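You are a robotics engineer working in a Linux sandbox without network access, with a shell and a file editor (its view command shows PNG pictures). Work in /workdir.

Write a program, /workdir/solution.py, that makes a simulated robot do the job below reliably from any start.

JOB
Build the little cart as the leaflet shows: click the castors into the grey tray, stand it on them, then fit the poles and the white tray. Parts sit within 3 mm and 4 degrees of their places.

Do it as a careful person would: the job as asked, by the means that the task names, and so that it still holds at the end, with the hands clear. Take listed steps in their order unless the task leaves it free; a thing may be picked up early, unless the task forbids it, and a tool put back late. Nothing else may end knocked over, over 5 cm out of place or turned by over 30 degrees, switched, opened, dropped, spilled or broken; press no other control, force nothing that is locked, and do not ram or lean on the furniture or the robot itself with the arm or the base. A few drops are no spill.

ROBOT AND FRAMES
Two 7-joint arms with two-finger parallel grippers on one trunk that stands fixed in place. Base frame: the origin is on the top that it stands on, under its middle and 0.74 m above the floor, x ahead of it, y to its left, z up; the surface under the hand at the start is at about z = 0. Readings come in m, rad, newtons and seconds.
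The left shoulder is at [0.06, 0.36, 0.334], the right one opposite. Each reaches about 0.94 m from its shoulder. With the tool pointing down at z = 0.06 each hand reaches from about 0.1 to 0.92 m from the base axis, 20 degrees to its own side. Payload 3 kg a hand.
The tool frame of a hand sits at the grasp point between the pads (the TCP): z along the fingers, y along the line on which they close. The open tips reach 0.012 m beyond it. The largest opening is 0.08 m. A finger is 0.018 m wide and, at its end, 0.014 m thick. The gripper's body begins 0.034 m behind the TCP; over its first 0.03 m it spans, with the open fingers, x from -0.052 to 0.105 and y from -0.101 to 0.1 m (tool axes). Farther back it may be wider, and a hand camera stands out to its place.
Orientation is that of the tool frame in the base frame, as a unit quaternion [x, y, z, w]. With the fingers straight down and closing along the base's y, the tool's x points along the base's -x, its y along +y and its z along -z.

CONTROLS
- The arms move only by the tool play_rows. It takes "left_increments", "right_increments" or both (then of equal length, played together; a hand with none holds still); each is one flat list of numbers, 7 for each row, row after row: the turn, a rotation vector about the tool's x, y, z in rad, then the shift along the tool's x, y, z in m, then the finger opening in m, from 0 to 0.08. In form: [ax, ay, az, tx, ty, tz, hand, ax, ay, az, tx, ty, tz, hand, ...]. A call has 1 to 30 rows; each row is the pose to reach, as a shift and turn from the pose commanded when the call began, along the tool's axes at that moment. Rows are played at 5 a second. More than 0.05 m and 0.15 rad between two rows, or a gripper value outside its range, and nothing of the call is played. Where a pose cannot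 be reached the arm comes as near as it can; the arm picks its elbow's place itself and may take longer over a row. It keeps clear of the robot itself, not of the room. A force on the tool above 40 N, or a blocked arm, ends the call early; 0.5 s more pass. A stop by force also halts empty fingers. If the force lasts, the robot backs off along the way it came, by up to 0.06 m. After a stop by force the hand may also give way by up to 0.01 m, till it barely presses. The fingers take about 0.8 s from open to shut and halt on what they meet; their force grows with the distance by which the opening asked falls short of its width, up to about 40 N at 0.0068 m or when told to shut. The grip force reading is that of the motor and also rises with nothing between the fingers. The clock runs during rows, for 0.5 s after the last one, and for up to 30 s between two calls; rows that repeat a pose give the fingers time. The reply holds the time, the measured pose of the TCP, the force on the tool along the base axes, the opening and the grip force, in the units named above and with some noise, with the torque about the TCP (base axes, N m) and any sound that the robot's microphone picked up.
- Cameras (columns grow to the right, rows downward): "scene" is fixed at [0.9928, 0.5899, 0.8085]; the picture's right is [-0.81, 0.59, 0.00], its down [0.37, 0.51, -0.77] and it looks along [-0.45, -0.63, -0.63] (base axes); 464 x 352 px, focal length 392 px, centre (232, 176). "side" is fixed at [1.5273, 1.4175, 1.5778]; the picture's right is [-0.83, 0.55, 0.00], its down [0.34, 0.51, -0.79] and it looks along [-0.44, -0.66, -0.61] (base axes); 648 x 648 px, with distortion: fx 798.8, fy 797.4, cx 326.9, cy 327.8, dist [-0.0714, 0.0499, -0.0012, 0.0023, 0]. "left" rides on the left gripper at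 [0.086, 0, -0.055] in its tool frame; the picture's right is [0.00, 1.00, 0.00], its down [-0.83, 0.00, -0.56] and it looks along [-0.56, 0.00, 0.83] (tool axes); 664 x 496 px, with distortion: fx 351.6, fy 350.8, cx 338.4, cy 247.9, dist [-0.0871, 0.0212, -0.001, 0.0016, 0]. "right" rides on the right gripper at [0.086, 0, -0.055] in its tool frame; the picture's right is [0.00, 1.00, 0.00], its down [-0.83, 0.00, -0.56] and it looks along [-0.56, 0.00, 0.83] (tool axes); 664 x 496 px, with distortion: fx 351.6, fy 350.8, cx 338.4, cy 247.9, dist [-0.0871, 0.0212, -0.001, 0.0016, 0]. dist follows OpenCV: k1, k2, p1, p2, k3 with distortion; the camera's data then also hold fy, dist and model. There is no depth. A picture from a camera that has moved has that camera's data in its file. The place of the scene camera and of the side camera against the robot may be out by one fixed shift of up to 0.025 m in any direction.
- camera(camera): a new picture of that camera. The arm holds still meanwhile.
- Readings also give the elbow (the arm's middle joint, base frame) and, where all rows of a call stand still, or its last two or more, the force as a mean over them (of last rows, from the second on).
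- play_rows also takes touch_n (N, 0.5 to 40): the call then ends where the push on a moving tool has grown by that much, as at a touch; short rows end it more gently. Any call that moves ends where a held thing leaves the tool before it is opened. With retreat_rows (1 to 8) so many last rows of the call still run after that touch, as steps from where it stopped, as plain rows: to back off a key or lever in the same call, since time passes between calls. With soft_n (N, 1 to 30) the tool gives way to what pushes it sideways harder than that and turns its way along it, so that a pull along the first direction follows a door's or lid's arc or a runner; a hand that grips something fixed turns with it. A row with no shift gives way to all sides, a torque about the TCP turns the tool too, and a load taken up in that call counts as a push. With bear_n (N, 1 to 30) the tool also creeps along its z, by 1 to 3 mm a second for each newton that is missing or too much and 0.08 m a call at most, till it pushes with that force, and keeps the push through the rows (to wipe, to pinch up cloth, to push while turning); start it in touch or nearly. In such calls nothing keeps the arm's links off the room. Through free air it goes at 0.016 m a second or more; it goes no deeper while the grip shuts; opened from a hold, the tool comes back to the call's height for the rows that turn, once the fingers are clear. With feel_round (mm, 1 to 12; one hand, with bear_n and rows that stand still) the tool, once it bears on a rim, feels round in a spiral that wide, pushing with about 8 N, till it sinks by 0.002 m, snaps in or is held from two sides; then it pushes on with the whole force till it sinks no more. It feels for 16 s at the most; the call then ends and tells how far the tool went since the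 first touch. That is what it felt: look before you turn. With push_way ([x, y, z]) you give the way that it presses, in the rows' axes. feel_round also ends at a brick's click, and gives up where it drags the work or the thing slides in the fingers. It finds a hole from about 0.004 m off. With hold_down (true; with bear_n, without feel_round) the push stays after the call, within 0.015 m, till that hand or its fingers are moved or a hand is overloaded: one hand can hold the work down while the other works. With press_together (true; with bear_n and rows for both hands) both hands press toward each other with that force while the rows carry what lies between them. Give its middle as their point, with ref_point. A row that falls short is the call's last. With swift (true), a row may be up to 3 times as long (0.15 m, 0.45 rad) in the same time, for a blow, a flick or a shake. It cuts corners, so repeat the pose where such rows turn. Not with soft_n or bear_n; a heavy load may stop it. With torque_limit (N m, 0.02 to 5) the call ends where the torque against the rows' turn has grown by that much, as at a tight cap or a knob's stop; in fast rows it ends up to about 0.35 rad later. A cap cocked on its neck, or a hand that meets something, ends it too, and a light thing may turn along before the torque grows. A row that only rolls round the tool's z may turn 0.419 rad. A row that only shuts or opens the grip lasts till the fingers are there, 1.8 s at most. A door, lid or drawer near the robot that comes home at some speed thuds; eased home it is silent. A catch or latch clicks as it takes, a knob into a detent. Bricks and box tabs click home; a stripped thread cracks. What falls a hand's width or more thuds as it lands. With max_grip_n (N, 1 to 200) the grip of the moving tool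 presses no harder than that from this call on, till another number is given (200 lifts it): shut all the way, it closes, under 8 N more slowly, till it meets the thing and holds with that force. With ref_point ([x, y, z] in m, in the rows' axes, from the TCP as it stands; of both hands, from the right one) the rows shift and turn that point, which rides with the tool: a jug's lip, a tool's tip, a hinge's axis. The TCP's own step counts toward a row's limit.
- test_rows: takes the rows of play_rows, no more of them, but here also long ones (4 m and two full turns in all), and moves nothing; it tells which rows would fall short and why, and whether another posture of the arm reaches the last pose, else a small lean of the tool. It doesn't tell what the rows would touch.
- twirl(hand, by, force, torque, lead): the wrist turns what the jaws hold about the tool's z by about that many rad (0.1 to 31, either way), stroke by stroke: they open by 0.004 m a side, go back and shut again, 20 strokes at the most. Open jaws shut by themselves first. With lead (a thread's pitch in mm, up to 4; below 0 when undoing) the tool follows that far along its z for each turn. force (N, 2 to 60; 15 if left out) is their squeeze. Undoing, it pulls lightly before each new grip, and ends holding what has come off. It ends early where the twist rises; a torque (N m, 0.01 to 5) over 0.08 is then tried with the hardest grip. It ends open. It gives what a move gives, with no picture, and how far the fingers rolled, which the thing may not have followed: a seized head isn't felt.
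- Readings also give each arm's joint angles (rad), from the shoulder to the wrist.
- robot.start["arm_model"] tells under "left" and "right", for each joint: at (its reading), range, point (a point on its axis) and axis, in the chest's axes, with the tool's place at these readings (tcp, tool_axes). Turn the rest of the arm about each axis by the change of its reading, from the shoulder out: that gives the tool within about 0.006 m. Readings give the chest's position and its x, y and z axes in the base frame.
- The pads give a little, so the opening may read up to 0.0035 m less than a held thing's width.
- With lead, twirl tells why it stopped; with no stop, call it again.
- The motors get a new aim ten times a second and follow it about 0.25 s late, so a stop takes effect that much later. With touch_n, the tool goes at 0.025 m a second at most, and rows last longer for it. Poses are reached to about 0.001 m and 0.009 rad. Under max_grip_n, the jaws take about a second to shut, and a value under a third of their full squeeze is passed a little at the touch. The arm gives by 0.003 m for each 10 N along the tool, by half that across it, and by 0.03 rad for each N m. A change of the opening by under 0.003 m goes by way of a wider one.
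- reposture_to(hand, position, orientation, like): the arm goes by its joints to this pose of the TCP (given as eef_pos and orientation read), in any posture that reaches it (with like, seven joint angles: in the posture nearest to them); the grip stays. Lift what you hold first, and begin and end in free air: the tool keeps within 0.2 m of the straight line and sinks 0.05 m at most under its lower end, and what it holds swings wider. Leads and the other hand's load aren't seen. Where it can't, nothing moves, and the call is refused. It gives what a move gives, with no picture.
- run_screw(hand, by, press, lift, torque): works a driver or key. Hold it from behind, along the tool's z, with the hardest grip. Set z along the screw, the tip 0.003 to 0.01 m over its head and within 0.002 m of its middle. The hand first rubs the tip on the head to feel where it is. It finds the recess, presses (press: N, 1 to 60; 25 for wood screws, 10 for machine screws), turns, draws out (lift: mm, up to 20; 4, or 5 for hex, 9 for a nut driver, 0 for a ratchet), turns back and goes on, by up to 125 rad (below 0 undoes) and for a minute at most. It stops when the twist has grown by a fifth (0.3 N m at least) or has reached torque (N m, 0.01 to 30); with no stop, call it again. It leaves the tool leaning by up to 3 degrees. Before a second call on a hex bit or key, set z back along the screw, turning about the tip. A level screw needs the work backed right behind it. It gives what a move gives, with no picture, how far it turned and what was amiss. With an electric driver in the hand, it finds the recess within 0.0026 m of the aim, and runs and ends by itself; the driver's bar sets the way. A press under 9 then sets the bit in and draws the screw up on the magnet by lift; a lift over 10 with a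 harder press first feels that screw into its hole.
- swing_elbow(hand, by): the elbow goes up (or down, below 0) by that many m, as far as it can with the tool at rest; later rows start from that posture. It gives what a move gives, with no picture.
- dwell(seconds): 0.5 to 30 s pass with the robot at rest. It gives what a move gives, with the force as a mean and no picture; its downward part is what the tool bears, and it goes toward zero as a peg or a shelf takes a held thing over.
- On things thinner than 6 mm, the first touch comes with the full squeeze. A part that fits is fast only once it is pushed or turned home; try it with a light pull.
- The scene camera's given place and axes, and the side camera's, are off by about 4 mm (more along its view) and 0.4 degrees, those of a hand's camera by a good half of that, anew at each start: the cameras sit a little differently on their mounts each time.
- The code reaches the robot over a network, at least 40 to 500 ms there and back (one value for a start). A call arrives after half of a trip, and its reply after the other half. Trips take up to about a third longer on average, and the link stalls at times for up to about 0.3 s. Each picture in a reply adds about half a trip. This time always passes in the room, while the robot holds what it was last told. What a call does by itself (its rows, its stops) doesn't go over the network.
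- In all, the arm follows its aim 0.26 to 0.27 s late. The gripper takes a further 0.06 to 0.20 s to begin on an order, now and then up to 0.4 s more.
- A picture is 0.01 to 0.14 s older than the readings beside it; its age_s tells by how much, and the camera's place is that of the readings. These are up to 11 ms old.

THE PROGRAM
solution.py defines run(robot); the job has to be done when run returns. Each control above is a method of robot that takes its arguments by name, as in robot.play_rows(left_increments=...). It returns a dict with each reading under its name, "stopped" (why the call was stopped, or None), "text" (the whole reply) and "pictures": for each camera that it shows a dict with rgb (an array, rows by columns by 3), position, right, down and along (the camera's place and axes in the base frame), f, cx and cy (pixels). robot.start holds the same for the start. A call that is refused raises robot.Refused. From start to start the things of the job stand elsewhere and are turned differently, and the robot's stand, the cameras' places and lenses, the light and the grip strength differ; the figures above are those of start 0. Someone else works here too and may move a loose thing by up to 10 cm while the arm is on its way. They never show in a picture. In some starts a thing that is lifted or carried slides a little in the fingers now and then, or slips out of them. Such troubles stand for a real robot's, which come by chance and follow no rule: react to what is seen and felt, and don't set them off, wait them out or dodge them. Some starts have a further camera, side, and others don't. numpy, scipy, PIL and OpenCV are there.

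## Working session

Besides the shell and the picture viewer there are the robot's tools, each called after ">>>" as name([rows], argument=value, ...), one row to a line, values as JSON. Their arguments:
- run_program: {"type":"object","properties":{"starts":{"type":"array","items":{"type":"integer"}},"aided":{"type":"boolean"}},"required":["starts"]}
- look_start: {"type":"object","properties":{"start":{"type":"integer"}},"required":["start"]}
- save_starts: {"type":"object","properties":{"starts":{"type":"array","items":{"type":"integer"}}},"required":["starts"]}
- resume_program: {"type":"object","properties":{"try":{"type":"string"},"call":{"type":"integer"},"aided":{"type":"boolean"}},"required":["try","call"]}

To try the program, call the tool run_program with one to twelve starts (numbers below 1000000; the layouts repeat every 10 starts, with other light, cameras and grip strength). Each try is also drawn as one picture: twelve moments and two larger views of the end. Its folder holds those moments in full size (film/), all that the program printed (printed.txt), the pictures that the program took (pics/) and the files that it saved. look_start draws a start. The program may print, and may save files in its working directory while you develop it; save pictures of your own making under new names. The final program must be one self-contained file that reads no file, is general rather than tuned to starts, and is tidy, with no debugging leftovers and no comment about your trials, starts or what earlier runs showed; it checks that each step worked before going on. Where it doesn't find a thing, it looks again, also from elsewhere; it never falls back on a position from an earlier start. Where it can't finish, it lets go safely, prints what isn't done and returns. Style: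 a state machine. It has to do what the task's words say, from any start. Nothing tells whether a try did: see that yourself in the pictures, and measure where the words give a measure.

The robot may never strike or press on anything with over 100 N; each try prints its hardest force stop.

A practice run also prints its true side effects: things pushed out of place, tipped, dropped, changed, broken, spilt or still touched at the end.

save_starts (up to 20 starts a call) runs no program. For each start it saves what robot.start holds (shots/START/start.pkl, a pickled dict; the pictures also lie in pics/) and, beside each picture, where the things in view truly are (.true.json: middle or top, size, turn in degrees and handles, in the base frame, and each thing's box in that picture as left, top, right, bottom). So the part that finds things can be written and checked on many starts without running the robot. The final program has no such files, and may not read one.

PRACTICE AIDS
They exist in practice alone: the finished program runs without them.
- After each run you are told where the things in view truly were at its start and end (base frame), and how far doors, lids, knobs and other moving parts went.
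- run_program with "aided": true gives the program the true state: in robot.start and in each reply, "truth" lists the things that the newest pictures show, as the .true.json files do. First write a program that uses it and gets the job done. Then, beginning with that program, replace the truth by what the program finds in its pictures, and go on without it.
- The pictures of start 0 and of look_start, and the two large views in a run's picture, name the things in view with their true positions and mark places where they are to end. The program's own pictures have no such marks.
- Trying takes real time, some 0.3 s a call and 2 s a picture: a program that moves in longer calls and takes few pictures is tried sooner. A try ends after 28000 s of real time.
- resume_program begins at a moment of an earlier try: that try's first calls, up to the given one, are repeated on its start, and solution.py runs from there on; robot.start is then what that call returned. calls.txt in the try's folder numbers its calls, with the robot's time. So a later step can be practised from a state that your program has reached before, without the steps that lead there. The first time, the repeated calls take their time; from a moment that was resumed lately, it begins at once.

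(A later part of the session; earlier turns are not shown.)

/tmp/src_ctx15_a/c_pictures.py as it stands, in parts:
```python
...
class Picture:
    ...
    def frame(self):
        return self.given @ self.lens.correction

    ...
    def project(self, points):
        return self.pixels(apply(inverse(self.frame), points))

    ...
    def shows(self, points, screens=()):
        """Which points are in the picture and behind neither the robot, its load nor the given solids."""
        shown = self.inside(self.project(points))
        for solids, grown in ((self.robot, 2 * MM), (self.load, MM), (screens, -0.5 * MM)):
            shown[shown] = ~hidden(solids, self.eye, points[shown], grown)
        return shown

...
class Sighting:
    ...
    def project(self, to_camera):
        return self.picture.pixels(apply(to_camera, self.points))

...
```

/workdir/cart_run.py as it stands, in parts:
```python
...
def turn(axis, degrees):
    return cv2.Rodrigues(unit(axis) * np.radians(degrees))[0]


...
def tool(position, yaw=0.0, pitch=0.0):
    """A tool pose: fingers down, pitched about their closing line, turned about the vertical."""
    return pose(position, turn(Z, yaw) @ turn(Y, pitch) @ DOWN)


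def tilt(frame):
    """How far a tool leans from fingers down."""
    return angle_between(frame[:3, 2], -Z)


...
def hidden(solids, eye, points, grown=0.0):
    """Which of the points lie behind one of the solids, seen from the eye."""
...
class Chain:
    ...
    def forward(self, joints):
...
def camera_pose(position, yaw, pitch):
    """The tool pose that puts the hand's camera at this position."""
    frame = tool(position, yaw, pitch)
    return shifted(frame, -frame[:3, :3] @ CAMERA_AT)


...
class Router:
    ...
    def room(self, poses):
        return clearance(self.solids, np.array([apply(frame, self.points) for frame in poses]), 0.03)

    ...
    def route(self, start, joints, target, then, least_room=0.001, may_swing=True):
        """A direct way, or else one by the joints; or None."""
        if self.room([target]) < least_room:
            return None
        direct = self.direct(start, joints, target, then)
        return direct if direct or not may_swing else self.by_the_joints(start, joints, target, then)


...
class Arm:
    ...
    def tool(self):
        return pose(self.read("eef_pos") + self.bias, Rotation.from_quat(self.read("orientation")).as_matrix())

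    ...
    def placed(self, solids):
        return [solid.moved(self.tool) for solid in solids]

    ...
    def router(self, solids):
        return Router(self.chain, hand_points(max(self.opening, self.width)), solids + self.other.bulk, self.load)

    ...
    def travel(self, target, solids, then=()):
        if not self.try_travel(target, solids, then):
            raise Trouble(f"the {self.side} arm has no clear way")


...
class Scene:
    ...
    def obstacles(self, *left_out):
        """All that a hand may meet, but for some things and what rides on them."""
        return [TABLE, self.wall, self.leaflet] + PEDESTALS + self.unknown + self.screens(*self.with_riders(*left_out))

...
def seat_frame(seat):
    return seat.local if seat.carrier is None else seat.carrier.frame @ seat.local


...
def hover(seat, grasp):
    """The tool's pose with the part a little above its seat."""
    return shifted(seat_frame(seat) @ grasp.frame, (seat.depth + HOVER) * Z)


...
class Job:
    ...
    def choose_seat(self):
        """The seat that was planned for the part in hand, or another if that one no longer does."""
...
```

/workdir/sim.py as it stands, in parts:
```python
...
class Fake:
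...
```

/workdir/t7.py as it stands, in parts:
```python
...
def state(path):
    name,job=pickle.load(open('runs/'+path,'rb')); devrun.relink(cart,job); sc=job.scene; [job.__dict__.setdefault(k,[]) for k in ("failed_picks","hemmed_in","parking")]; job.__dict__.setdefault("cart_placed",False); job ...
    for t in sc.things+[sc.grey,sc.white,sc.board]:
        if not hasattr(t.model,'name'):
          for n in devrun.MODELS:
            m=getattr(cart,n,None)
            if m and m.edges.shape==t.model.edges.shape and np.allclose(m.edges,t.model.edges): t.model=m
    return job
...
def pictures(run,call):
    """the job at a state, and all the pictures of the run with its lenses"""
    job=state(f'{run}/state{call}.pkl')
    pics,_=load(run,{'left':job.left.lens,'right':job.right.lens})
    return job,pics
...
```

>>> run_program(starts=[102,103,104,105,106,107,108,109,110,111,112,113])

```text
start 102: the program ran to its end; ended at 462 s after 216 calls; force stops 0; side effects: none; picture: runs/047_start102/film.png
truly, at the start (base frame, m): grey cart tray middle [0.483, -0.058, 0.021], turned 84.0 degrees; cart pole middle [0.465, -0.443, 0.099], turned 0.0 degrees; cart pole middle [0.465, -0.363, 0.099], turned 0.0 degrees; cart pole middle [0.395, -0.443, 0.099], turned 0.0 degrees; cart pole middle [0.395, -0.363, 0.099], turned 0.0 degrees; white cart tray middle [0.567, 0.244, 0.021], turned 4.0 degrees; castor middle [0.615, -0.443, 0.043], turned 90.0 degrees; castor middle [0.615, -0.363, 0.043], turned 90.0 degrees; castor middle [0.535, -0.443, 0.043], turned 90.0 degrees; castor middle [0.535, -0.363, 0.043], turned 90.0 degrees; cart parts board middle [0.51, -0.403, 0.02], turned 90.0 degrees; cart leaflet middle [0.181, -0.009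, 0.133], turned 96.0 degrees
truly, at the end (base frame, m): grey cart tray middle [0.48, -0.07, 0.068], turned -90.0 degrees; cart pole middle [0.403, -0.194, 0.155], turned 1.0 degrees; cart pole middle [0.401, 0.052, 0.155], turned 0.0 degrees; cart pole middle [0.559, -0.192, 0.155], turned 0.0 degrees; cart pole middle [0.557, 0.054, 0.155], turned 0.0 degrees; white cart tray middle [0.48, -0.07, 0.245], turned -90.0 degrees; castor middle [0.547, 0.053, 0.029], turned -89.0 degrees; castor middle [0.391, 0.052, 0.029], turned -90.0 degrees; castor middle [0.549, -0.193, 0.029], turned -90.0 degrees; castor middle [0.393, -0.194, 0.029], turned -89.0 degrees; cart parts board middle [0.51, -0.403, 0.02], turned 90.0 degrees
The cart is built. | t 462.2 calls 216

start 103: the program ran to its end; ended at 670 s after 313 calls; force stops 0; side effects: none; picture: runs/047_start103/film.png
truly, at the start (base frame, m): grey cart tray middle [0.489, -0.087, 0.021], turned 90.0 degrees; cart pole middle [0.465, -0.443, 0.099], turned 0.0 degrees; cart pole middle [0.465, -0.363, 0.099], turned 0.0 degrees; cart pole middle [0.395, -0.443, 0.099], turned 0.0 degrees; cart pole middle [0.395, -0.363, 0.099], turned 0.0 degrees; white cart tray middle [0.531, 0.264, 0.021], turned 124.0 degrees; castor middle [0.615, -0.443, 0.043], turned 90.0 degrees; castor middle [0.328, -0.358, 0.016], turned -99.0 degrees; castor middle [0.535, -0.443, 0.043], turned 90.0 degrees; castor middle [0.547, -0.617, 0.021], turned -146.0 degrees; cart parts board middle [0.51, -0.403, 0.02], turned 90.0 degrees
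truly, at the end (base frame, m): grey cart tray middle [0.48, -0.09, 0.068], turned -90.0 degrees; cart pole middle [0.402, 0.033, 0.155], turned 0.0 degrees; cart pole middle [0.402, -0.213, 0.155], turned 0.0 degrees; cart pole middle [0.558, 0.033, 0.155], turned 0.0 degrees; cart pole middle [0.558, -0.213, 0.155], turned 0.0 degrees; white cart tray middle [0.48, -0.09, 0.245], turned 90.0 degrees; castor middle [0.392, 0.033, 0.029], turned -90.0 degrees; castor middle [0.392, -0.213, 0.029], turned -90.0 degrees; castor middle [0.548, 0.033, 0.029], turned -90.0 degrees; castor middle [0.548, -0.213, 0.029], turned -90.0 degrees; cart parts board middle [0.51, -0.403, 0.02], turned 90.0 degrees
place: the right arm stopped: stopped in row 2 (right hand): the held thing left the tool;; The cart is built. | t 670.0 calls 313

start 104: the program ran to its end; ended at 1201 s after 529 calls; force stops 0; side effects: none; picture: runs/047_start104/film.png
truly, at the start (base frame, m): grey cart tray middle [0.468, -0.078, 0.021], turned 91.0 degrees; cart pole middle [0.465, -0.443, 0.099], turned 0.0 degrees; cart pole middle [0.465, -0.363, 0.099], turned 0.0 degrees; cart pole middle [0.395, -0.443, 0.099], turned 0.0 degrees; cart pole middle [0.395, -0.363, 0.099], turned 0.0 degrees; white cart tray middle [0.512, 0.326, 0.021], turned 25.0 degrees; castor middle [0.615, -0.443, 0.043], turned 90.0 degrees; castor middle [0.615, -0.363, 0.043], turned 90.0 degrees; castor middle [0.535, -0.443, 0.043], turned 90.0 degrees; castor middle [0.535, -0.363, 0.043], turned 90.0 degrees; cart parts board middle [0.51, -0.403, 0.02], turned 90.0 degrees; cart leaflet middle [0.201, -0.009, 0.133], turned 91.0 degrees
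truly, at the end (base frame, m): grey cart tray middle [0.486, -0.065, 0.068], turned -87.0 degrees; cart pole middle [0.414, -0.191, 0.155], turned 3.0 degrees; cart pole middle [0.526, -0.654, 0.008], turned -95.0 degrees; cart pole middle [0.57, -0.184, 0.155], turned 3.0 degrees; cart pole middle [0.402, 0.054, 0.155], turned 3.0 degrees; white cart tray middle [0.512, 0.326, 0.021], turned 25.0 degrees; castor middle [0.548, 0.061, 0.03], turned -87.0 degrees; castor middle [0.392, 0.054, 0.03], turned -88.0 degrees; castor middle [0.56, -0.184, 0.03], turned -87.0 degrees; castor middle [0.404, -0.192, 0.03], turned -88.0 degrees; cart parts board middle [0.51, -0.403, 0.02], turned 90.0 degrees
place: the pole has slipped out of the fingers; place: the grey tray is not where it was; place: the grey tray is not where it was; fetch_pole: the pole is not where it was; fetch_pole: the pole is not where it was; fetch_pole: the pole is not where it was; fetch_pole: there is no way to take a pole; fetch_pole: the pole is not where it was; Not done: fitting the poles, fitting the white tray. | t 1200.6 calls 529

start 105: the program ran to its end; ended at 743 s after 299 calls; force stops 0; side effects: none; picture: runs/047_start105/film.png
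truly, at the start (base frame, m): grey cart tray middle [0.459, -0.08, 0.021], turned 90.0 degrees; cart pole middle [0.465, -0.443, 0.099], turned 0.0 degrees; cart pole middle [0.465, -0.363, 0.099], turned 0.0 degrees; cart pole middle [0.395, -0.443, 0.099], turned 0.0 degrees; cart pole middle [0.395, -0.363, 0.099], turned 0.0 degrees; white cart tray middle [0.569, 0.298, 0.021], turned -114.0 degrees; castor middle [0.615, -0.443, 0.043], turned 90.0 degrees; castor middle [0.694, -0.425, 0.021], turned 179.0 degrees; castor middle [0.445, -0.504, 0.022], turned -2.0 degrees; castor middle [0.535, -0.363, 0.043], turned 90.0 degrees; cart parts board middle [0.51, -0.403, 0.02], turned 90.0 degrees; cart leaflet middle [0.185, -0.087, 0.133], turned 89.0 degrees
truly, at the end (base frame, m): grey cart tray middle [0.481, -0.071, 0.068], turned 90.0 degrees; cart pole middle [0.404, 0.053, 0.155], turned -12.0 degrees; cart pole middle [0.402, -0.193, 0.155], turned -1.0 degrees; cart pole middle [0.56, 0.052, 0.155], turned -1.0 degrees; cart pole middle [0.558, -0.194, 0.155], turned -1.0 degrees; white cart tray middle [0.481, -0.071, 0.245], turned -91.0 degrees; castor middle [0.568, -0.195, 0.029], turned 89.0 degrees; castor middle [0.57, 0.051, 0.029], turned 89.0 degrees; castor middle [0.414, 0.053, 0.029], turned 89.0 degrees; castor middle [0.412, -0.193, 0.029], turned 90.0 degrees; cart parts board middle [0.51, -0.403, 0.02], turned 90.0 degrees
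place: the right arm stopped: stopped in row 19 (right hand): the held thing left the tool; The cart is built. | t 743.0 calls 299

start 106: the program ran to its end; ended at 775 s after 317 calls; force stops 0; side effects: none; picture: runs/047_start106/film.png
truly, at the start (base frame, m): grey cart tray middle [0.5, -0.093, 0.021], turned 90.0 degrees; cart pole middle [0.465, -0.443, 0.099], turned 0.0 degrees; cart pole middle [0.465, -0.363, 0.099], turned 0.0 degrees; cart pole middle [0.395, -0.443, 0.099], turned 0.0 degrees; cart pole middle [0.395, -0.363, 0.099], turned 0.0 degrees; white cart tray middle [0.446, 0.237, 0.021], turned 9.0 degrees; castor middle [0.615, -0.443, 0.043], turned 90.0 degrees; castor middle [0.615, -0.363, 0.043], turned 90.0 degrees; castor middle [0.365, -0.616, 0.021], turned 133.0 degrees; castor middle [0.535, -0.363, 0.043], turned 90.0 degrees; cart parts board middle [0.51, -0.403, 0.02], turned 90.0 degrees
truly, at the end (base frame, m): grey cart tray middle [0.479, -0.067, 0.068], turned -90.0 degrees; cart pole middle [0.402, -0.191, 0.155], turned 0.0 degrees; cart pole middle [0.4, 0.055, 0.155], turned 0.0 degrees; cart pole middle [0.558, -0.19, 0.155], turned 0.0 degrees; cart pole middle [0.556, 0.056, 0.155], turned 0.0 degrees; white cart tray middle [0.479, -0.067, 0.245], turned -90.0 degrees; castor middle [0.546, 0.056, 0.029], turned -89.0 degrees; castor middle [0.39, 0.055, 0.029], turned -90.0 degrees; castor middle [0.548, -0.19, 0.029], turned -90.0 degrees; castor middle [0.392, -0.191, 0.029], turned -90.0 degrees; cart parts board middle [0.51, -0.403, 0.02], turned 90.0 degrees
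fetch_white_tray: the white tray has slipped out of the fingers; fetch_white_tray: the white tray has slipped out of the fingers; The cart is built. | t 775.0 calls 317

start 107: the program ran to its end; ended at 666 s after 282 calls; force stops 0; side effects: none; picture: runs/047_start107/film.png
truly, at the start (base frame, m): grey cart tray middle [0.471, -0.125, 0.021], turned 88.0 degrees; cart pole middle [0.465, -0.493, 0.099], turned 0.0 degrees; cart pole middle [0.465, -0.413, 0.099], turned 0.0 degrees; cart pole middle [0.395, -0.493, 0.099], turned 0.0 degrees; cart pole middle [0.395, -0.413, 0.099], turned 0.0 degrees; white cart tray middle [0.464, 0.212, 0.021], turned -176.0 degrees; castor middle [0.615, -0.493, 0.043], turned 90.0 degrees; castor middle [0.571, -0.332, 0.021], turned 82.0 degrees; castor middle [0.535, -0.493, 0.043], turned 90.0 degrees; castor middle [0.449, -0.553, 0.022], turned -5.0 degrees; cart parts board middle [0.51, -0.453, 0.02], turned 90.0 degrees; cart leaflet middle [0.188, -0.03, 0.133], turned 94.0 degrees
truly, at the end (base frame, m): grey cart tray middle [0.48, -0.07, 0.068], turned -91.0 degrees; cart pole middle [0.403, 0.055, 0.155], turned -1.0 degrees; cart pole middle [0.4, -0.192, 0.155], turned -1.0 degrees; cart pole middle [0.556, -0.194, 0.155], turned 0.0 degrees; cart pole middle [0.559, 0.052, 0.155], turned -1.0 degrees; white cart tray middle [0.48, -0.07, 0.245], turned 89.0 degrees; castor middle [0.393, 0.055, 0.029], turned -91.0 degrees; castor middle [0.546, -0.194, 0.029], turned -90.0 degrees; castor middle [0.549, 0.052, 0.029], turned -90.0 degrees; castor middle [0.39, -0.191, 0.029], turned -91.0 degrees; cart parts board middle [0.51, -0.453, 0.02], turned 90.0 degrees
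The cart is built. | t 666.1 calls 282

start 108: the program ran to its end; ended at 626 s after 254 calls; force stops 0; side effects: none; picture: runs/047_start108/film.png
truly, at the start (base frame, m): grey cart tray middle [0.469, -0.074, 0.021], turned 88.0 degrees; cart pole middle [0.465, -0.443, 0.099], turned 0.0 degrees; cart pole middle [0.465, -0.363, 0.099], turned 0.0 degrees; cart pole middle [0.395, -0.443, 0.099], turned 0.0 degrees; cart pole middle [0.395, -0.363, 0.099], turned 0.0 degrees; white cart tray middle [0.573, 0.276, 0.021], turned -81.0 degrees; castor middle [0.615, -0.443, 0.043], turned 90.0 degrees; castor middle [0.615, -0.363, 0.043], turned 90.0 degrees; castor middle [0.535, -0.443, 0.043], turned 90.0 degrees; castor middle [0.559, -0.554, 0.021], turned -120.0 degrees; cart parts board middle [0.51, -0.403, 0.02], turned 90.0 degrees; cart leaflet middle [0.213, 0.02, 0.133], turned 94.0 degrees
truly, at the end (base frame, m): grey cart tray middle [0.5, -0.07, 0.068], turned -90.0 degrees; cart pole middle [0.422, -0.193, 0.155], turned 0.0 degrees; cart pole middle [0.422, 0.053, 0.155], turned 0.0 degrees; cart pole middle [0.578, -0.193, 0.155], turned 0.0 degrees; cart pole middle [0.578, 0.053, 0.155], turned 0.0 degrees; white cart tray middle [0.5, -0.07, 0.245], turned -90.0 degrees; castor middle [0.568, 0.053, 0.029], turned -90.0 degrees; castor middle [0.412, 0.053, 0.029], turned -91.0 degrees; castor middle [0.412, -0.193, 0.029], turned -91.0 degrees; castor middle [0.568, -0.193, 0.029], turned -90.0 degrees; cart parts board middle [0.51, -0.403, 0.02], turned 90.0 degrees
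The cart is built. | t 625.5 calls 254

start 109: the program ran to its end; ended at 1259 s after 545 calls; force stops 0; side effects: none; picture: runs/047_start109/film.png
truly, at the start (base frame, m): grey cart tray middle [0.474, -0.078, 0.021], turned 87.0 degrees; cart pole middle [0.465, -0.443, 0.099], turned 0.0 degrees; cart pole middle [0.465, -0.363, 0.099], turned 0.0 degrees; cart pole middle [0.395, -0.443, 0.099], turned 0.0 degrees; cart pole middle [0.395, -0.363, 0.099], turned 0.0 degrees; white cart tray middle [0.513, 0.247, 0.021], turned -100.0 degrees; castor middle [0.615, -0.443, 0.043], turned 90.0 degrees; castor middle [0.615, -0.363, 0.043], turned 90.0 degrees; castor middle [0.535, -0.443, 0.043], turned 90.0 degrees; castor middle [0.366, -0.599, 0.021], turned 131.0 degrees; cart parts board middle [0.51, -0.403, 0.02], turned 90.0 degrees; cart leaflet middle [0.186, -0.062, 0.133], turned 90.0 degrees
truly, at the end (base frame, m): grey cart tray middle [0.56, -0.09, 0.068], turned -60.0 degrees; cart pole middle [0.689, -0.156, 0.155], turned 19.0 degrees; cart pole middle [0.43, -0.023, 0.155], turned 31.0 degrees; cart pole middle [0.565, 0.056, 0.155], turned 0.0 degrees; cart pole middle [0.555, -0.235, 0.155], turned 30.0 degrees; white cart tray middle [0.56, -0.09, 0.245], turned -60.0 degrees; castor middle [0.556, 0.051, 0.029], turned -60.0 degrees; castor middle [0.422, -0.028, 0.029], turned -60.0 degrees; castor middle [0.546, -0.24, 0.029], turned -60.0 degrees; castor middle [0.681, -0.162, 0.029], turned -59.0 degrees; cart parts board middle [0.51, -0.403, 0.02], turned 90.0 degrees
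fetch_castor: the right arm stopped: stopped in row 6 (right hand): the held thing left th; fetch_castor: the castor has slipped out of the fingers; fetch_grey_tray: the left arm stopped: stopped in row 6 (left hand): the held thing left t; place: the right arm stopped: stopped in row 11 (right hand): the held thing left the tool; fetch_pole: the pole is not where it was; fetch_pole: there is no way to take a pole; The cart is built. | t 1258.6 calls 545

start 110: the program ran to its end; ended at 573 s after 248 calls; force stops 0; side effects: none; picture: runs/047_start110/film.png
truly, at the start (base frame, m): grey cart tray middle [0.459, -0.073, 0.021], turned 84.0 degrees; cart pole middle [0.465, -0.443, 0.099], turned 0.0 degrees; cart pole middle [0.465, -0.363, 0.099], turned 0.0 degrees; cart pole middle [0.395, -0.443, 0.099], turned 0.0 degrees; cart pole middle [0.395, -0.363, 0.099], turned 0.0 degrees; white cart tray middle [0.488, 0.26, 0.021], turned 114.0 degrees; castor middle [0.615, -0.443, 0.043], turned 90.0 degrees; castor middle [0.615, -0.363, 0.043], turned 90.0 degrees; castor middle [0.566, -0.53, 0.021], turned -118.0 degrees; castor middle [0.535, -0.363, 0.043], turned 90.0 degrees; cart parts board middle [0.51, -0.403, 0.02], turned 90.0 degrees
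truly, at the end (base frame, m): grey cart tray middle [0.48, -0.07, 0.068], turned -90.0 degrees; cart pole middle [0.402, -0.192, 0.155], turned 0.0 degrees; cart pole middle [0.402, 0.054, 0.155], turned 0.0 degrees; cart pole middle [0.558, -0.193, 0.155], turned 0.0 degrees; cart pole middle [0.558, 0.053, 0.155], turned 0.0 degrees; white cart tray middle [0.48, -0.07, 0.245], turned 90.0 degrees; castor middle [0.548, 0.053, 0.029], turned -90.0 degrees; castor middle [0.392, 0.054, 0.029], turned -90.0 degrees; castor middle [0.548, -0.193, 0.029], turned -90.0 degrees; castor middle [0.392, -0.192, 0.029], turned -90.0 degrees; cart parts board middle [0.51, -0.403, 0.02], turned 90.0 degrees
The cart is built. | t 573.1 calls 248

start 111: the program ran to its end; ended at 728 s after 320 calls; force stops 0; side effects: none; picture: runs/047_start111/film.png
truly, at the start (base frame, m): grey cart tray middle [0.5, -0.093, 0.021], turned 90.0 degrees; cart pole middle [0.465, -0.443, 0.099], turned 0.0 degrees; cart pole middle [0.465, -0.363, 0.099], turned 0.0 degrees; cart pole middle [0.395, -0.443, 0.099], turned 0.0 degrees; cart pole middle [0.395, -0.363, 0.099], turned 0.0 degrees; white cart tray middle [0.497, 0.304, 0.021], turned 136.0 degrees; castor middle [0.615, -0.443, 0.043], turned 90.0 degrees; castor middle [0.709, -0.185, 0.021], turned -6.0 degrees; castor middle [0.535, -0.443, 0.043], turned 90.0 degrees; castor middle [0.319, -0.521, 0.021], turned 83.0 degrees; cart parts board middle [0.51, -0.403, 0.02], turned 90.0 degrees
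truly, at the end (base frame, m): grey cart tray middle [0.478, -0.069, 0.068], turned -90.0 degrees; cart pole middle [0.401, -0.193, 0.155], turned 1.0 degrees; cart pole middle [0.399, 0.053, 0.155], turned 0.0 degrees; cart pole middle [0.557, -0.192, 0.155], turned 1.0 degrees; cart pole middle [0.555, 0.054, 0.155], turned 0.0 degrees; white cart tray middle [0.478, -0.069, 0.245], turned -90.0 degrees; castor middle [0.389, 0.053, 0.029], turned -90.0 degrees; castor middle [0.391, -0.193, 0.029], turned -89.0 degrees; castor middle [0.545, 0.054, 0.029], turned -89.0 degrees; castor middle [0.547, -0.192, 0.029], turned -90.0 degrees; cart parts board middle [0.51, -0.403, 0.02], turned 90.0 degrees
The cart is built. | t 727.5 calls 320

start 112: the program ran to its end; ended at 495 s after 220 calls; force stops 0; side effects: none; picture: runs/047_start112/film.png
truly, at the start (base frame, m): grey cart tray middle [0.483, -0.058, 0.021], turned 84.0 degrees; cart pole middle [0.465, -0.443, 0.099], turned 0.0 degrees; cart pole middle [0.465, -0.363, 0.099], turned 0.0 degrees; cart pole middle [0.395, -0.443, 0.099], turned 0.0 degrees; cart pole middle [0.395, -0.363, 0.099], turned 0.0 degrees; white cart tray middle [0.567, 0.244, 0.021], turned 4.0 degrees; castor middle [0.615, -0.443, 0.043], turned 90.0 degrees; castor middle [0.615, -0.363, 0.043], turned 90.0 degrees; castor middle [0.535, -0.443, 0.043], turned 90.0 degrees; castor middle [0.535, -0.363, 0.043], turned 90.0 degrees; cart parts board middle [0.51, -0.403, 0.02], turned 90.0 degrees; cart leaflet middle [0.181, -0.009, 0.133], turned 96.0 degrees
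truly, at the end (base frame, m): grey cart tray middle [0.48, -0.07, 0.068], turned -90.0 degrees; cart pole middle [0.403, 0.053, 0.155], turned -1.0 degrees; cart pole middle [0.401, -0.193, 0.155], turned -1.0 degrees; cart pole middle [0.559, 0.052, 0.155], turned 0.0 degrees; cart pole middle [0.557, -0.194, 0.155], turned 0.0 degrees; white cart tray middle [0.48, -0.07, 0.245], turned -90.0 degrees; castor middle [0.549, 0.052, 0.029], turned -91.0 degrees; castor middle [0.393, 0.053, 0.029], turned -90.0 degrees; castor middle [0.547, -0.194, 0.029], turned -90.0 degrees; castor middle [0.391, -0.192, 0.029], turned -91.0 degrees; cart parts board middle [0.51, -0.403, 0.02], turned 90.0 degrees
The cart is built. | t 495.0 calls 220

start 113: the program ran to its end; ended at 617 s after 276 calls; force stops 0; side effects: none; picture: runs/047_start113/film.png
truly, at the start (base frame, m): grey cart tray middle [0.489, -0.087, 0.021], turned 90.0 degrees; cart pole middle [0.465, -0.443, 0.099], turned 0.0 degrees; cart pole middle [0.465, -0.363, 0.099], turned 0.0 degrees; cart pole middle [0.395, -0.443, 0.099], turned 0.0 degrees; cart pole middle [0.395, -0.363, 0.099], turned 0.0 degrees; white cart tray middle [0.531, 0.264, 0.021], turned 124.0 degrees; castor middle [0.615, -0.443, 0.043], turned 90.0 degrees; castor middle [0.328, -0.358, 0.016], turned -99.0 degrees; castor middle [0.535, -0.443, 0.043], turned 90.0 degrees; castor middle [0.547, -0.617, 0.021], turned -146.0 degrees; cart parts board middle [0.51, -0.403, 0.02], turned 90.0 degrees
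truly, at the end (base frame, m): grey cart tray middle [0.479, -0.091, 0.068], turned 90.0 degrees; cart pole middle [0.401, -0.214, 0.155], turned 0.0 degrees; cart pole middle [0.401, 0.032, 0.155], turned 0.0 degrees; cart pole middle [0.557, -0.214, 0.155], turned 0.0 degrees; cart pole middle [0.557, 0.032, 0.155], turned 1.0 degrees; white cart tray middle [0.479, -0.091, 0.245], turned -90.0 degrees; castor middle [0.567, -0.214, 0.029], turned 90.0 degrees; castor middle [0.567, 0.032, 0.029], turned 90.0 degrees; castor middle [0.411, -0.214, 0.029], turned 90.0 degrees; castor middle [0.411, 0.032, 0.029], turned 90.0 degrees; cart parts board middle [0.51, -0.403, 0.02], turned 90.0 degrees
The cart is built. | t 617.0 calls 276
```

```bash
cd /workdir; grep -c leant runs/047*/trace.txt | tr '\n' ' '; n=$(grep -n "slipped out" runs/047_start104/trace.txt | head -1 | cut -d: -f1); tail -n +$((n-8)) runs/047_start104/trace.txt | grep -v "fit board\|fit white" | cut -c1-190 | head -150
```

```text
runs/047_start102/trace.txt:0 runs/047_start103/trace.txt:0 runs/047_start104/trace.txt:0 runs/047_start105/trace.txt:0 runs/047_start106/trace.txt:0 runs/047_start107/trace.txt:0 runs/047_start108/trace.txt:0 runs/047_start109/trace.txt:0 runs/047_start110/trace.txt:0 runs/047_start111/trace.txt:0 runs/047_start112/trace.txt:0 runs/047_start113/trace.txt:0     things boa@-[ 510. -402.    0.] cas@gr cas@gr cas@gr cas@gr gre@-[480. -69.  89.] whi@-[511. 328.  41.] pol@bo pol@bo pol@bo pol@bo
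== fetch_pole call 133 pic 34 t 322 real 342 cpu 30
plan right pole [ 0.4648 -0.3618  0.0992] tilts 1 0 (0.036, 0.016, 0.0, False) [ 0.4021 -0.1916  0.1547]
    fit pole pic34 [0.9] moved 0.9 1.0 -> [ 465.39 -362.26   98.66] yaw 0.14 z [0.0104 0.     0.9999]
    fit pole pic34 [0.91] moved 0.7 0.2 -> [ 465.38 -362.27   97.92] yaw 0.14 z [ 0.0142 -0.0001  0.9999]
    fit pole pic35 [0.87] moved 0.9 0.1 -> [ 466.12 -362.33   97.38] yaw 0.14 z [0.015  0.0011 0.9999]
    fit pole pic35 [0.88] moved 0.7 0.4 -> [ 465.96 -362.31   98.02] yaw 0.14 z [0.0086 0.0007 1.    ]
== place call 141 pic 36 t 339 real 354 cpu 31
place: the pole has slipped out of the fingers
== recover call 142 pic 36 t 342 real 356 cpu 32
  [143] play_ r 343.2  stopped in row 1 (right hand): the held thing left the tool; the comma [0.403, -0.1921, 0.2711] F [0.1, 0.2, 0.0] [-0.03, -0.01, 0.01] g 0.0 
== survey call 144 pic 36 t 345 real 359 cpu 32
== take_stock call 154 pic 40 t 366 real 373 cpu 32
    fit grey tray pic39 [0.74] moved 0.5 0.0 -> [480.34 -68.3   88.93] yaw -90.01 z [-0.     -0.0001  1.    ]
    things boa@-[ 510. -401.    0.] cas@gr cas@gr cas@gr cas@gr gre@-[480. -68.  89.] whi@-[512. 328.  41.] pol@bo pol@bo pol@bo str@-[ 362. -217.   21.]
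== seek_pole call 154 pic 40 t 366 real 376 cpu 33
pole guess [ 0.3605 -0.2223  0.0096] [ 0.4639 -0.8859  0.0026] 3.381022472395032
pole fit [ 0.3586 -0.2189  0.0082] [ 0.4632 -0.8863 -0.0011] 0.7546574442444953
== fetch_pole call 171 pic 46 t 406 real 405 cpu 35
plan right pole [ 0.4653 -0.4419  0.0995] tilts 0 0 (0.036, 0.016, 0.0, False) [ 0.4023 -0.1913  0.1549]
    fit pole pic46 [0.74] moved 0.7 0.7 -> [ 465.01 -442.34   98.99] yaw 0.21 z [-0.0043 -0.0162  0.9999]
    fit pole pic46 [0.79] moved 0.7 0.2 -> [ 464.98 -442.4    98.29] yaw 0.21 z [-0.0037 -0.0189  0.9998]
    fit pole pic47 [0.93] moved 1.1 0.4 -> [ 464.97 -443.17   97.52] yaw 0.21 z [ 0.0018 -0.0245  0.9997]
    fit pole pic47 [0.79] moved 1.6 1.2 -> [ 464.94 -443.7    99.03] yaw 0.21 z [ 0.0011 -0.0036  1.    ]
== place call 179 pic 48 t 422 real 417 cpu 37
    hold 1 0.97 [-1.9 -0.1  1. ] 1.5 [0. 0. 0.]
    fit grey tray pic48 [0.89] moved 2.0 0.1 -> [479.72 -70.03  89.82] yaw -89.88 z [-0.0003  0.0002  1.    ]
  miss [-1.4  0.  29.8]
  [184] play_ r 432.9 {'touch_n': 6.0} stopped in row 17 (right hand): the force on the tool changed by as mu [0.4016, -0.1896, 0.2223] F [-0.7, -0.8, 0.5] [0.04, 0.03, 0.0] g 0.0146 
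  high -1.7 False [-0.7 -0.8  0.5]
== fetch_pole call 186 pic 49 t 436 real 431 cpu 37
plan right pole [ 0.3949 -0.3621  0.0997] tilts 0 0 (0.036, 0.016, 0.0, False) [0.4014 0.0528 0.1558]
    fit pole pic49 [0.77] moved 0.8 0.7 -> [ 394.91 -362.48   99.03] yaw 0.21 z [-0.0049 -0.0108  0.9999]
    fit pole pic49 [0.8] moved 0.8 0.2 -> [ 394.88 -362.51   98.26] yaw 0.20 z [-0.0067 -0.0138  0.9999]
    fit pole pic50 [0.84] moved 0.5 0.2 -> [ 394.63 -362.91   98.07] yaw 0.20 z [-0.0092 -0.0171  0.9998]
    fit pole pic50 [0.79] moved 1.4 1.0 -> [ 394.48 -363.12   99.49] yaw 0.21 z [-0.0002 -0.0027  1.    ]
== place call 194 pic 51 t 450 real 442 cpu 38
    hold 1 0.97 [-2.4  0.1  1.4] 1.2 [0. 0. 0.]
    fit grey tray pic51 [0.84] moved 0.8 0.2 -> [479.91 -69.26  89.73] yaw -90.07 z [-0.0003 -0.0008  1.    ]
  miss [-0.7  0.2 28.3]
  high -1.7 False [-0.7 -0.9  4.1]
== fetch_pole call 203 pic 52 t 475 real 471 cpu 39
plan right pole [ 0.3586 -0.2189  0.0082] tilts 15 75 (0.03, 0.016, 1.5, False) [ 0.5577 -0.1924  0.1557]
    fit pole pic52 [0.86] moved 1.0 0.3 -> [ 358.89 -219.42    7.42] yaw 7.81 z [ 0.4594 -0.8882 -0.0031]
    fit pole pic52 [0.88] moved 1.0 0.2 -> [ 359.09 -219.84    6.54] yaw -8.38 z [ 0.4602 -0.8878 -0.0064]
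    fit pole pic53 [0.87] moved 1.9 0.4 -> [ 359.42 -221.38    5.41] yaw 33.64 z [ 0.4626 -0.8866  0.0009]
    fit pole pic53 [0.85] moved 0.9 0.2 -> [ 359.76 -221.95    4.88] yaw 6.67 z [ 0.4623 -0.8867 -0.0034]
  [216] play_ r 507.0 {'touch_n': 4} stopped in row 10 (right hand): the force on the tool changed by as mu [0.3948, -0.2859, 0.0142] F [0.9, 0.1, -0.3] [0.02, 0.01, -0.02] g 0.0293 
== place call 218 pic 54 t 511 real 498 cpu 42
    hold 1 0.94 [-1.   0.2  0.8] 0.3 [0. 0. 0.]
    fit grey tray pic54 [0.0, 0.0] moved 0.0 0.0 -> [479.91 -69.26  89.73] yaw -90.07 z [-0.0003 -0.0008  1.    ]
place: the grey tray is not where it was
== recover call 221 pic 55 t 524 real 512 cpu 42
== survey call 222 pic 55 t 526 real 514 cpu 42
== take_stock call 229 pic 58 t 543 real 530 cpu 43
    fit grey tray pic57 [0.8] moved 1.7 0.1 -> [479.93 -68.19  88.4 ] yaw -90.21 z [-0.0004 -0.0008  1.    ]
    things pol@ri boa@-[ 510. -400.   -0.] cas@gr cas@gr cas@gr cas@gr gre@-[480. -68.  88.] whi@-[512. 328.  41.] pol@gr pol@gr unk@bo unk@bo unk@bo unk@bo
== place call 229 pic 58 t 543 real 532 cpu 44
    hold 1 0.98 [-0.3 -0.2 -0.5] 0.7 [0. 0. 0.]
    fit grey tray pic58 [0.0, 0.0] moved 0.0 0.0 -> [479.93 -68.19  88.4 ] yaw -90.21 z [-0.0004 -0.0008  1.    ]
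place: the grey tray is not where it was
== recover call 232 pic 59 t 550 real 538 cpu 45
== set_down call 233 pic 59 t 552 real 539 cpu 45
== lay_down call 235 pic 59 t 563 real 550 cpu 45
  laid [ 0.5197 -0.5493  0.0197] [0.9373 0.2489 0.244 ]
== survey call 238 pic 59 t 569 real 555 cpu 45
== take_stock call 248 pic 63 t 591 real 573 cpu 45
    fit grey tray pic62 [0.8] moved 0.9 0.0 -> [479.82 -67.3   88.34] yaw -90.24 z [-0.0006 -0.0005  1.    ]
    things boa@-[ 510. -401.    0.] cas@gr cas@gr cas@gr cas@gr gre@-[480. -67.  88.] whi@-[511. 329.  41.] pol@gr pol@gr pol@bo str@-[ 522. -547.   21.]
== seek_pole call 248 pic 63 t 591 real 574 cpu 46
pole guess [ 0.5144 -0.5569  0.0087] [-0.9677 -0.252   0.0104] 3.728831105586113
pole fit [ 0.5179 -0.5559  0.0085] [-0.9674 -0.2532  0.0001] 0.8594787037781353
== fetch_pole call 267 pic 69 t 629 real 605 cpu 49
plan right pole [ 0.5179 -0.5559  0.0085] tilts 30 60 (0.03, 0.016, 2.0, False) [0.5583 0.0553 0.1544]
    fit pole pic69 [0.83] moved 0.8 0.3 -> [ 517.7  -556.26    7.8 ] yaw -11.01 z [-0.9674 -0.2531  0.0053]
    fit pole pic69 [0.82] moved 0.3 0.3 -> [ 517.8  -556.24    7.57] yaw 1.39 z [-0.9674 -0.2531  0.0107]
    fit pole pic70 [0.2, 0.19] moved 0.0 0.0 -> [ 517.8  -556.24    7.57] yaw 1.39 z [-0.9674 -0.2531  0.0107]
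fetch_pole: the pole is not where it was
== recover call 271 pic 71 t 640 real 613 cpu 50
== survey call 272 pic 71 t 643 real 614 cpu 50
== take_stock call 278 pic 73 t 658 real 624 cpu 50
    fit grey tray pic72 [0.7] moved 1.5 0.1 -> [479.81 -68.5   87.49] yaw -90.35 z [-0.0006 -0.      1.    ]
    things boa@-[ 510. -402.    0.] cas@gr cas@gr cas@gr cas@gr gre@-[480. -69.  87.] whi@-[512. 328.  41.] pol@gr pol@gr pol@bo str@-[ 529. -644.   21.]
== seek_pole call 278 pic 73 t 658 real 625 cpu 50
pole guess [ 0.5124 -0.635   0.054 ] [0.803  0.1539 0.5757] 1.910618883276177
pole fit [ 0.5113 -0.6324  0.0574] [0.8056 0.1696 0.5677] 0.6282310867420406
== fetch_pole call 286 pic 77 t 673 real 636 cpu 52
plan right pole [ 0.5113 -0.6324  0.0574] tilts 55 0 (0.036, 0.016, 0.0, False) [ 0.557  -0.192   0.1535]
    fit pole pic77 [0.31, 0.3] moved 0.0 0.0 -> [ 511.28 -632.42   57.38] yaw -167.86 z [0.8056 0.1696 0.5677]
fetch_pole: the pole is not where it was
== recover call 288 pic 78 t 682 real 644 cpu 53
== survey call 289 pic 78 t 684 real 646 cpu 53
== take_stock call 300 pic 82 t 710 real 665 cpu 53
    fit grey tray pic81 [0.76] moved 1.3 0.1 -> [479.71 -67.69  88.45] yaw -90.27 z [-0.0006 -0.0004  1.    ]
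    things boa@-[ 510. -402.    0.] cas@gr cas@gr cas@gr cas@gr gre@-[480. -68.  88.] whi@-[511. 328.  41.] pol@gr pol@gr pol@bo str@-[ 528. -647.   21.]
== seek_pole call 300 pic 82 t 710 real 666 cpu 54
pole guess [ 0.5155 -0.6364  0.0507] [0.8319 0.1351 0.5383] 1.9050397253246922
pole fit [ 0.5075 -0.6378  0.0428] [0.8247 0.1561 0.5436] 0.638649595311494
== fetch_pole call 308 pic 86 t 727 real 680 cpu 56
plan right pole [ 0.3953 -0.4423  0.0995] tilts 0 0 (0.036, 0.016, 0.0, False) [ 0.5571 -0.1911  0.1544]
    fit pole pic86 [0.85] moved 0.9 0.7 -> [ 395.12 -443.03   99.04] yaw 0.17 z [ 0.0062 -0.0056  1.    ]
    fit pole pic86 [0.87] moved 0.8 0.2 -> [ 395.02 -443.09   98.2 ] yaw 0.17 z [ 0.0099 -0.0071  0.9999]
    fit pole pic87 [0.87] moved 1.2 0.3 -> [ 395.66 -444.04   98.59] yaw 0.17 z [ 0.0041 -0.0055  1.    ]
    fit pole pic87 [0.8] moved 0.9 0.8 -> [ 395.87 -444.26   99.45] yaw 0.17 z [-0.0039  0.0068  1.    ]
== place call 316 pic 88 t 744 real 694 cpu 59
    hold 1 0.45 [ 2.  -0.5  1.6] 1.8 [0. 0. 0.]
    hold 5 0.98 [-4.2 -1.1 28.4] 1.5 [0. 0. 0.]
    fit grey tray pic88 [0.28, 0.7] moved 6.9 3.2 -> [485.88 -64.68  88.75] yaw -87.11 z [-0.0006 -0.0003  1.    ]
== place call 318 pic 89 t 747 real 699 cpu 59
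    hold 1 0.89 [ 1.6  0.3 -1.6] 0.6 [ 0.3 -1.  -0. ]
    fit grey tray pic91 [0.77] moved 0.5 0.1 -> [486.01 -64.85  88.34] yaw -87.19 z [-0.0008 -0.0009  1.    ]
  miss [ 0.7  0.  28.6]
  [330] play_ r 771.7 {'touch_n': 6.0} stopped in row 16 (right hand): the force on the tool changed by as mu [0.5689, -0.1841, 0.2496] F [-0.3, -1.0, 1.5] [-0.04, 0.02, 0.02] g 0.014 
  high 0.2 False [-0.3 -1.   1.5]
== fetch_pole call 332 pic 92 t 775 real 729 cpu 60
plan right pole [ 0.5075 -0.6378  0.0458] tilts 57 0 (0.036, 0.016, 0.0, False) [0.5578 0.0618 0.1545]
    fit pole pic92 [0.25, 0.36] moved 0.0 0.0 -> [ 507.48 -637.79   45.78] yaw -169.04 z [0.8247 0.1561 0.5436]
fetch_pole: the pole is not where it was
== recover call 336 pic 93 t 789 real 737 cpu 61
== survey call 337 pic 93 t 791 real 739 cpu 61
== take_stock call 348 pic 97 t 818 real 757 cpu 61
    fit grey tray pic96 [0.78] moved 2.4 0.0 -> [485.75 -62.52  88.84] yaw -87.15 z [-0.0009 -0.0011  1.    ]
    things boa@-[ 510. -401.    0.] cas@gr cas@gr cas@gr cas@gr gre@-[486. -63.  89.] whi@-[511. 328.  41.] pol@gr pol@gr pol@gr str@-[ 531. -648.   21.]
== seek_pole call 348 pic 97 t 818 real 758 cpu 62
pole guess [ 0.5215 -0.6529  0.0073] [ 0.997  -0.0773  0.0028] 1.905112990852817
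pole fit [ 0.5258 -0.6535  0.0072] [ 0.997  -0.0774 -0.0013] 0.8402746393507413
== fetch_pole call 356 pic 101 t 833 real 772 cpu 63
fetch_pole: there is no way to take a pole
== recover call 357 pic 101 t 840 real 776 cpu 64
== survey call 357 pic 101 t 840 real 776 cpu 64
== take_stock call 366 pic 105 t 857 real 789 cpu 64
    fit grey tray pic104 [0.77] moved 0.4 0.1 -> [485.88 -62.32  88.58] yaw -87.20 z [-0.001  -0.0005  1.    ]
    things boa@-[ 510. -401.    1.] cas@gr cas@gr cas@gr cas@gr gre@-[486. -62.  89.] whi@-[511. 328.  41.] pol@gr pol@gr pol@gr str@-[ 525. -646.   21.]
== seek_pole call 366 pic 105 t 857 real 790 cpu 65
pole guess [ 0.5057 -0.6316  0.0612] [0.7318 0.1875 0.6552] 1.9408678389932104
pole fit [ 0.5003 -0.634   0.0525] [0.7341 0.1978 0.6496] 0.6231851679044749
== fetch_pole call 374 pic 109 t 873 real 803 cpu 66
plan right pole [ 0.5003 -0.634   0.0555] tilts 49 0 (0.036, 0.016, 0.0, False) [0.5577 0.0643 0.1547]
    fit pole pic109 [0.36, 0.35] moved 0.0 0.0 -> [ 500.3  -634.03   55.54] yaw -164.62 z [0.7341 0.1978 0.6496]
fetch_pole: the pole is not where it was
== recover call 383 pic 110 t 885 real 812 cpu 67
== survey call 383 pic 110 t 885 real 812 cpu 67
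== take_stock call 393 pic 112 t 906 real 826 cpu 67
    fit grey tray pic111 [0.69, 0.75] moved 1.8 0.2 -> [484.84 -63.41  89.51] yaw -87.05 z [-0.0006 -0.0012  1.    ]
    things boa@-[ 510. -402.    1.] cas@gr cas@gr cas@gr cas@gr gre@-[485. -63.  90.] whi@-[512. 328.  41.] pol@gr pol@gr pol@gr str@-[ 529. -644.   21.]
== seek_pole call 393 pic 112 t 906 real 826 cpu 68
pole guess [ 0.5077 -0.6318  0.0599] [0.7348 0.1944 0.6499] 1.9432130779199155
pole fit [ 0.5007 -0.6334  0.0532] [0.7347 0.2016 0.6477] 0.6231961131175724
== fetch_pole call 401 pic 116 t 922 real 839 cpu 69
plan right pole [ 0.5007 -0.6334  0.0562] tilts 50 0 (0.036, 0.016, 0.0, False) [0.5564 0.0634 0.1557]
```

```bash
cd /workdir; cat > t85.py <<'E'
from sim import *
import copy
# which side views are to be had of a pole in hand
for spec in sys.argv[1:]:
    run,c=spec.split(':')
    job=state(f'{run}/state{c}.pkl'); f=Fake(job); part=job.part; arm=job.use(part.holder); seat=job.choose_seat(); goal=seat_frame(seat)@job.grasp.frame
    arm.travel(hover(seat,job.grasp),job.scene.obstacles(),[goal]); o=arm.other
    print(run,'tool',arm.tool[:3,3],'z',arm.tool[:3,2],'y',arm.tool[:3,1],'tilt',round(tilt(arm.tool)),'elbow',arm.chain.forward(arm.joints)[1][3:5])
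    point=seat_frame(seat)[:3,3]-0.04*Z; screens=arm.placed(HAND_SOLIDS)
    probes = point + 0.02 * np.array([Z, Z + X, Z - X, Z + Y, Z - Y])
    for pitch in (-45,-35,-30,-15,0):
        row=[]
        for yaw in (20,40,60,75,90,105,120,135,150,170):
            s=''
            for d in (0.31,0.38,0.46,0.55):
                looks = tool((0, 0, 0), -o.sign*yaw, pitch)[:3, :3] @ turn(Y, 8) @ CAMERA_LOOKS; eye=point-d*looks
                if hidden(screens,eye,probes).any(): s+='h'; continue
                T=camera_pose(eye,-o.sign*yaw,pitch); r=o.router(job.scene.obstacles())
                s+='r' if r.room([T])<0.02 else '+' if r.route(o.aim,o.joints,T,[],0.02) else '-'
            row.append(f'{yaw}:{s}')
        print('  ',pitch,' '.join(row))
E
time python t85.py 047_start104:218 044_start90:326
```

```text
047_start104 tool [ 0.563  -0.183   0.2763] z [-0.4784 -0.8381 -0.2623] y [ 0.8682 -0.4962  0.0019] tilt 75 elbow [[ 0.3315 -0.2619  0.4867]
 [ 0.6247 -0.0118  0.4106]]
   -45 20:+rr+ 40:-+rr 60:rr+- 75:rr++ 90:rr++ 105:rr++ 120:rr++ 135:rr-- 150:rr-- 170:----
   -35 20:++++ 40:r+++ 60:rr++ 75:rrr+ 90:rrr+ 105:rrrh 120:hhhh 135:rrhh 150:rr-- 170:r---
   -30 20:++++ 40:r+++ 60:rr++ 75:rrr+ 90:rrr+ 105:hhhh 120:hhhh 135:hhhh 150:rr-- 170:r---
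   -15 20:rrr+ 40:rrr+ 60:rhhh 75:hhhh 90:hhhh 105:hhhh 120:hhhh 135:hhhh 150:hhhh 170:hhhh
   0 20:rrrr 40:rrrr 60:hhhh 75:hhhh 90:hhhh 105:hhhh 120:hhhh 135:hhhh 150:hhhh 170:hhhh
044_start90 tool [ 0.371  -0.139   0.2786] z [-0.1173  0.8589 -0.4985] y [ 0.9911  0.1328 -0.0045] tilt 60 elbow [[ 0.0114 -0.3649  0.657 ]
 [ 0.3265 -0.2978  0.4322]]
   -45 20:rr++ 40:rrr- 60:rrr- 75:r--- 90:r+++ 105:++++ 120:++++ 135:rr++ 150:rr+- 170:rr--
   -35 20:rr++ 40:rr-- 60:+--- 75:r+++ 90:r+++ 105:++++ 120:++++ 135:r+++ 150:+++- 170:+---
   -30 20:r+++ 40:r+++ 60:++++ 75:++++ 90:++++ 105:++++ 120:++++ 135:++++ 150:+++- 170:++--
   -15 20:++++ 40:++++ 60:++++ 75:++++ 90:++++ 105:++++ 120:++++ 135:++++ 150:++++ 170:r++-
   0 20:rr++ 40:r+++ 60:r+++ 75:r+++ 90:r+++ 105:r+++ 120:r+++ 135:r+++ 150:r+++ 170:rr++
real	0m7.333s
user	0m7.027s
sys	0m0.139s
```

```bash
cd /workdir; grep -n "def covered" -B1 -A12 src/d_search.py src/c_pictures.py; grep -n "def shows" -A12 src/c_pictures.py; cat > t86.py <<'E'
from t7 import *
run,call=sys.argv[1],int(sys.argv[2]); ks=[int(a) for a in sys.argv[3:]]
job,pics=pictures(run,call); b=job.scene.board; ims=[]
for k in ks:
    p=pics[k]; im=p.rgb[...,::-1].astype(np.uint8).copy()
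    for s in BOARD_POLE_SEATS:
        pts=np.array([[*(b.frame@s)[:2,3],z] for z in np.linspace(0.048,0.18,12)])
        for q,ok in zip(p.project(pts),p.shows(pts)): cv2.circle(im,tuple(int(round(v)) for v in q),1,(0,255,0) if ok else (0,0,255),-1)
    ims.append(im)
cv2.imwrite('v/a.png',np.hstack(ims))
E
python t86.py 047_start104 229 55 56 57
```

```text
src/d_search.py-25-
src/d_search.py:26:def covered(pictures, points):
src/d_search.py-27-    """Whether neither wood nor table shows at these points in any picture."""
src/d_search.py-28-    return all(p.read(plasticlike(p), p.project(points)).mean() > 0.25 for p in pictures if p.shows(points).all())
src/d_search.py-29-
src/d_search.py-30-
src/d_search.py-31-def rectangles(image, half, count):
src/d_search.py-32-    """The poses of the best few rectangles that are bright within and dark all round."""
src/d_search.py-33-    reach = int((np.hypot(*half) + 0.03) / CELL)
src/d_search.py-34-    spots = np.dstack(np.mgrid[-reach:reach + 1, -reach:reach + 1]) * CELL
src/d_search.py-35-    yaws, scores = np.arange(0, 180, 4), []
src/d_search.py-36-    for yaw in yaws:
src/d_search.py-37-        beyond = (np.abs(spots @ turn(Z, yaw)[:2, :2]) - half).max(-1)
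src/d_search.py-38-        within, around = (beyond < 0) * (1 + 2.0 * (beyond > -0.02)), (beyond > 0) & (beyond < 0.02)
82:    def shows(self, points, screens=()):
83-        """Which points are in the picture and behind neither the robot, its load nor the given solids."""
84-        shown = self.inside(self.project(points))
85-        for solids, grown in ((self.robot, 2 * MM), (self.load, MM), (screens, -0.5 * MM)):
86-            shown[shown] = ~hidden(solids, self.eye, points[shown], grown)
87-        return shown
88-
89-    def of_the_load(self):
90-        """The same picture, for a look at what the hand holds."""
91-        twin = copy.copy(self)
92-        twin.load = ()
93-        return twin
94-
```

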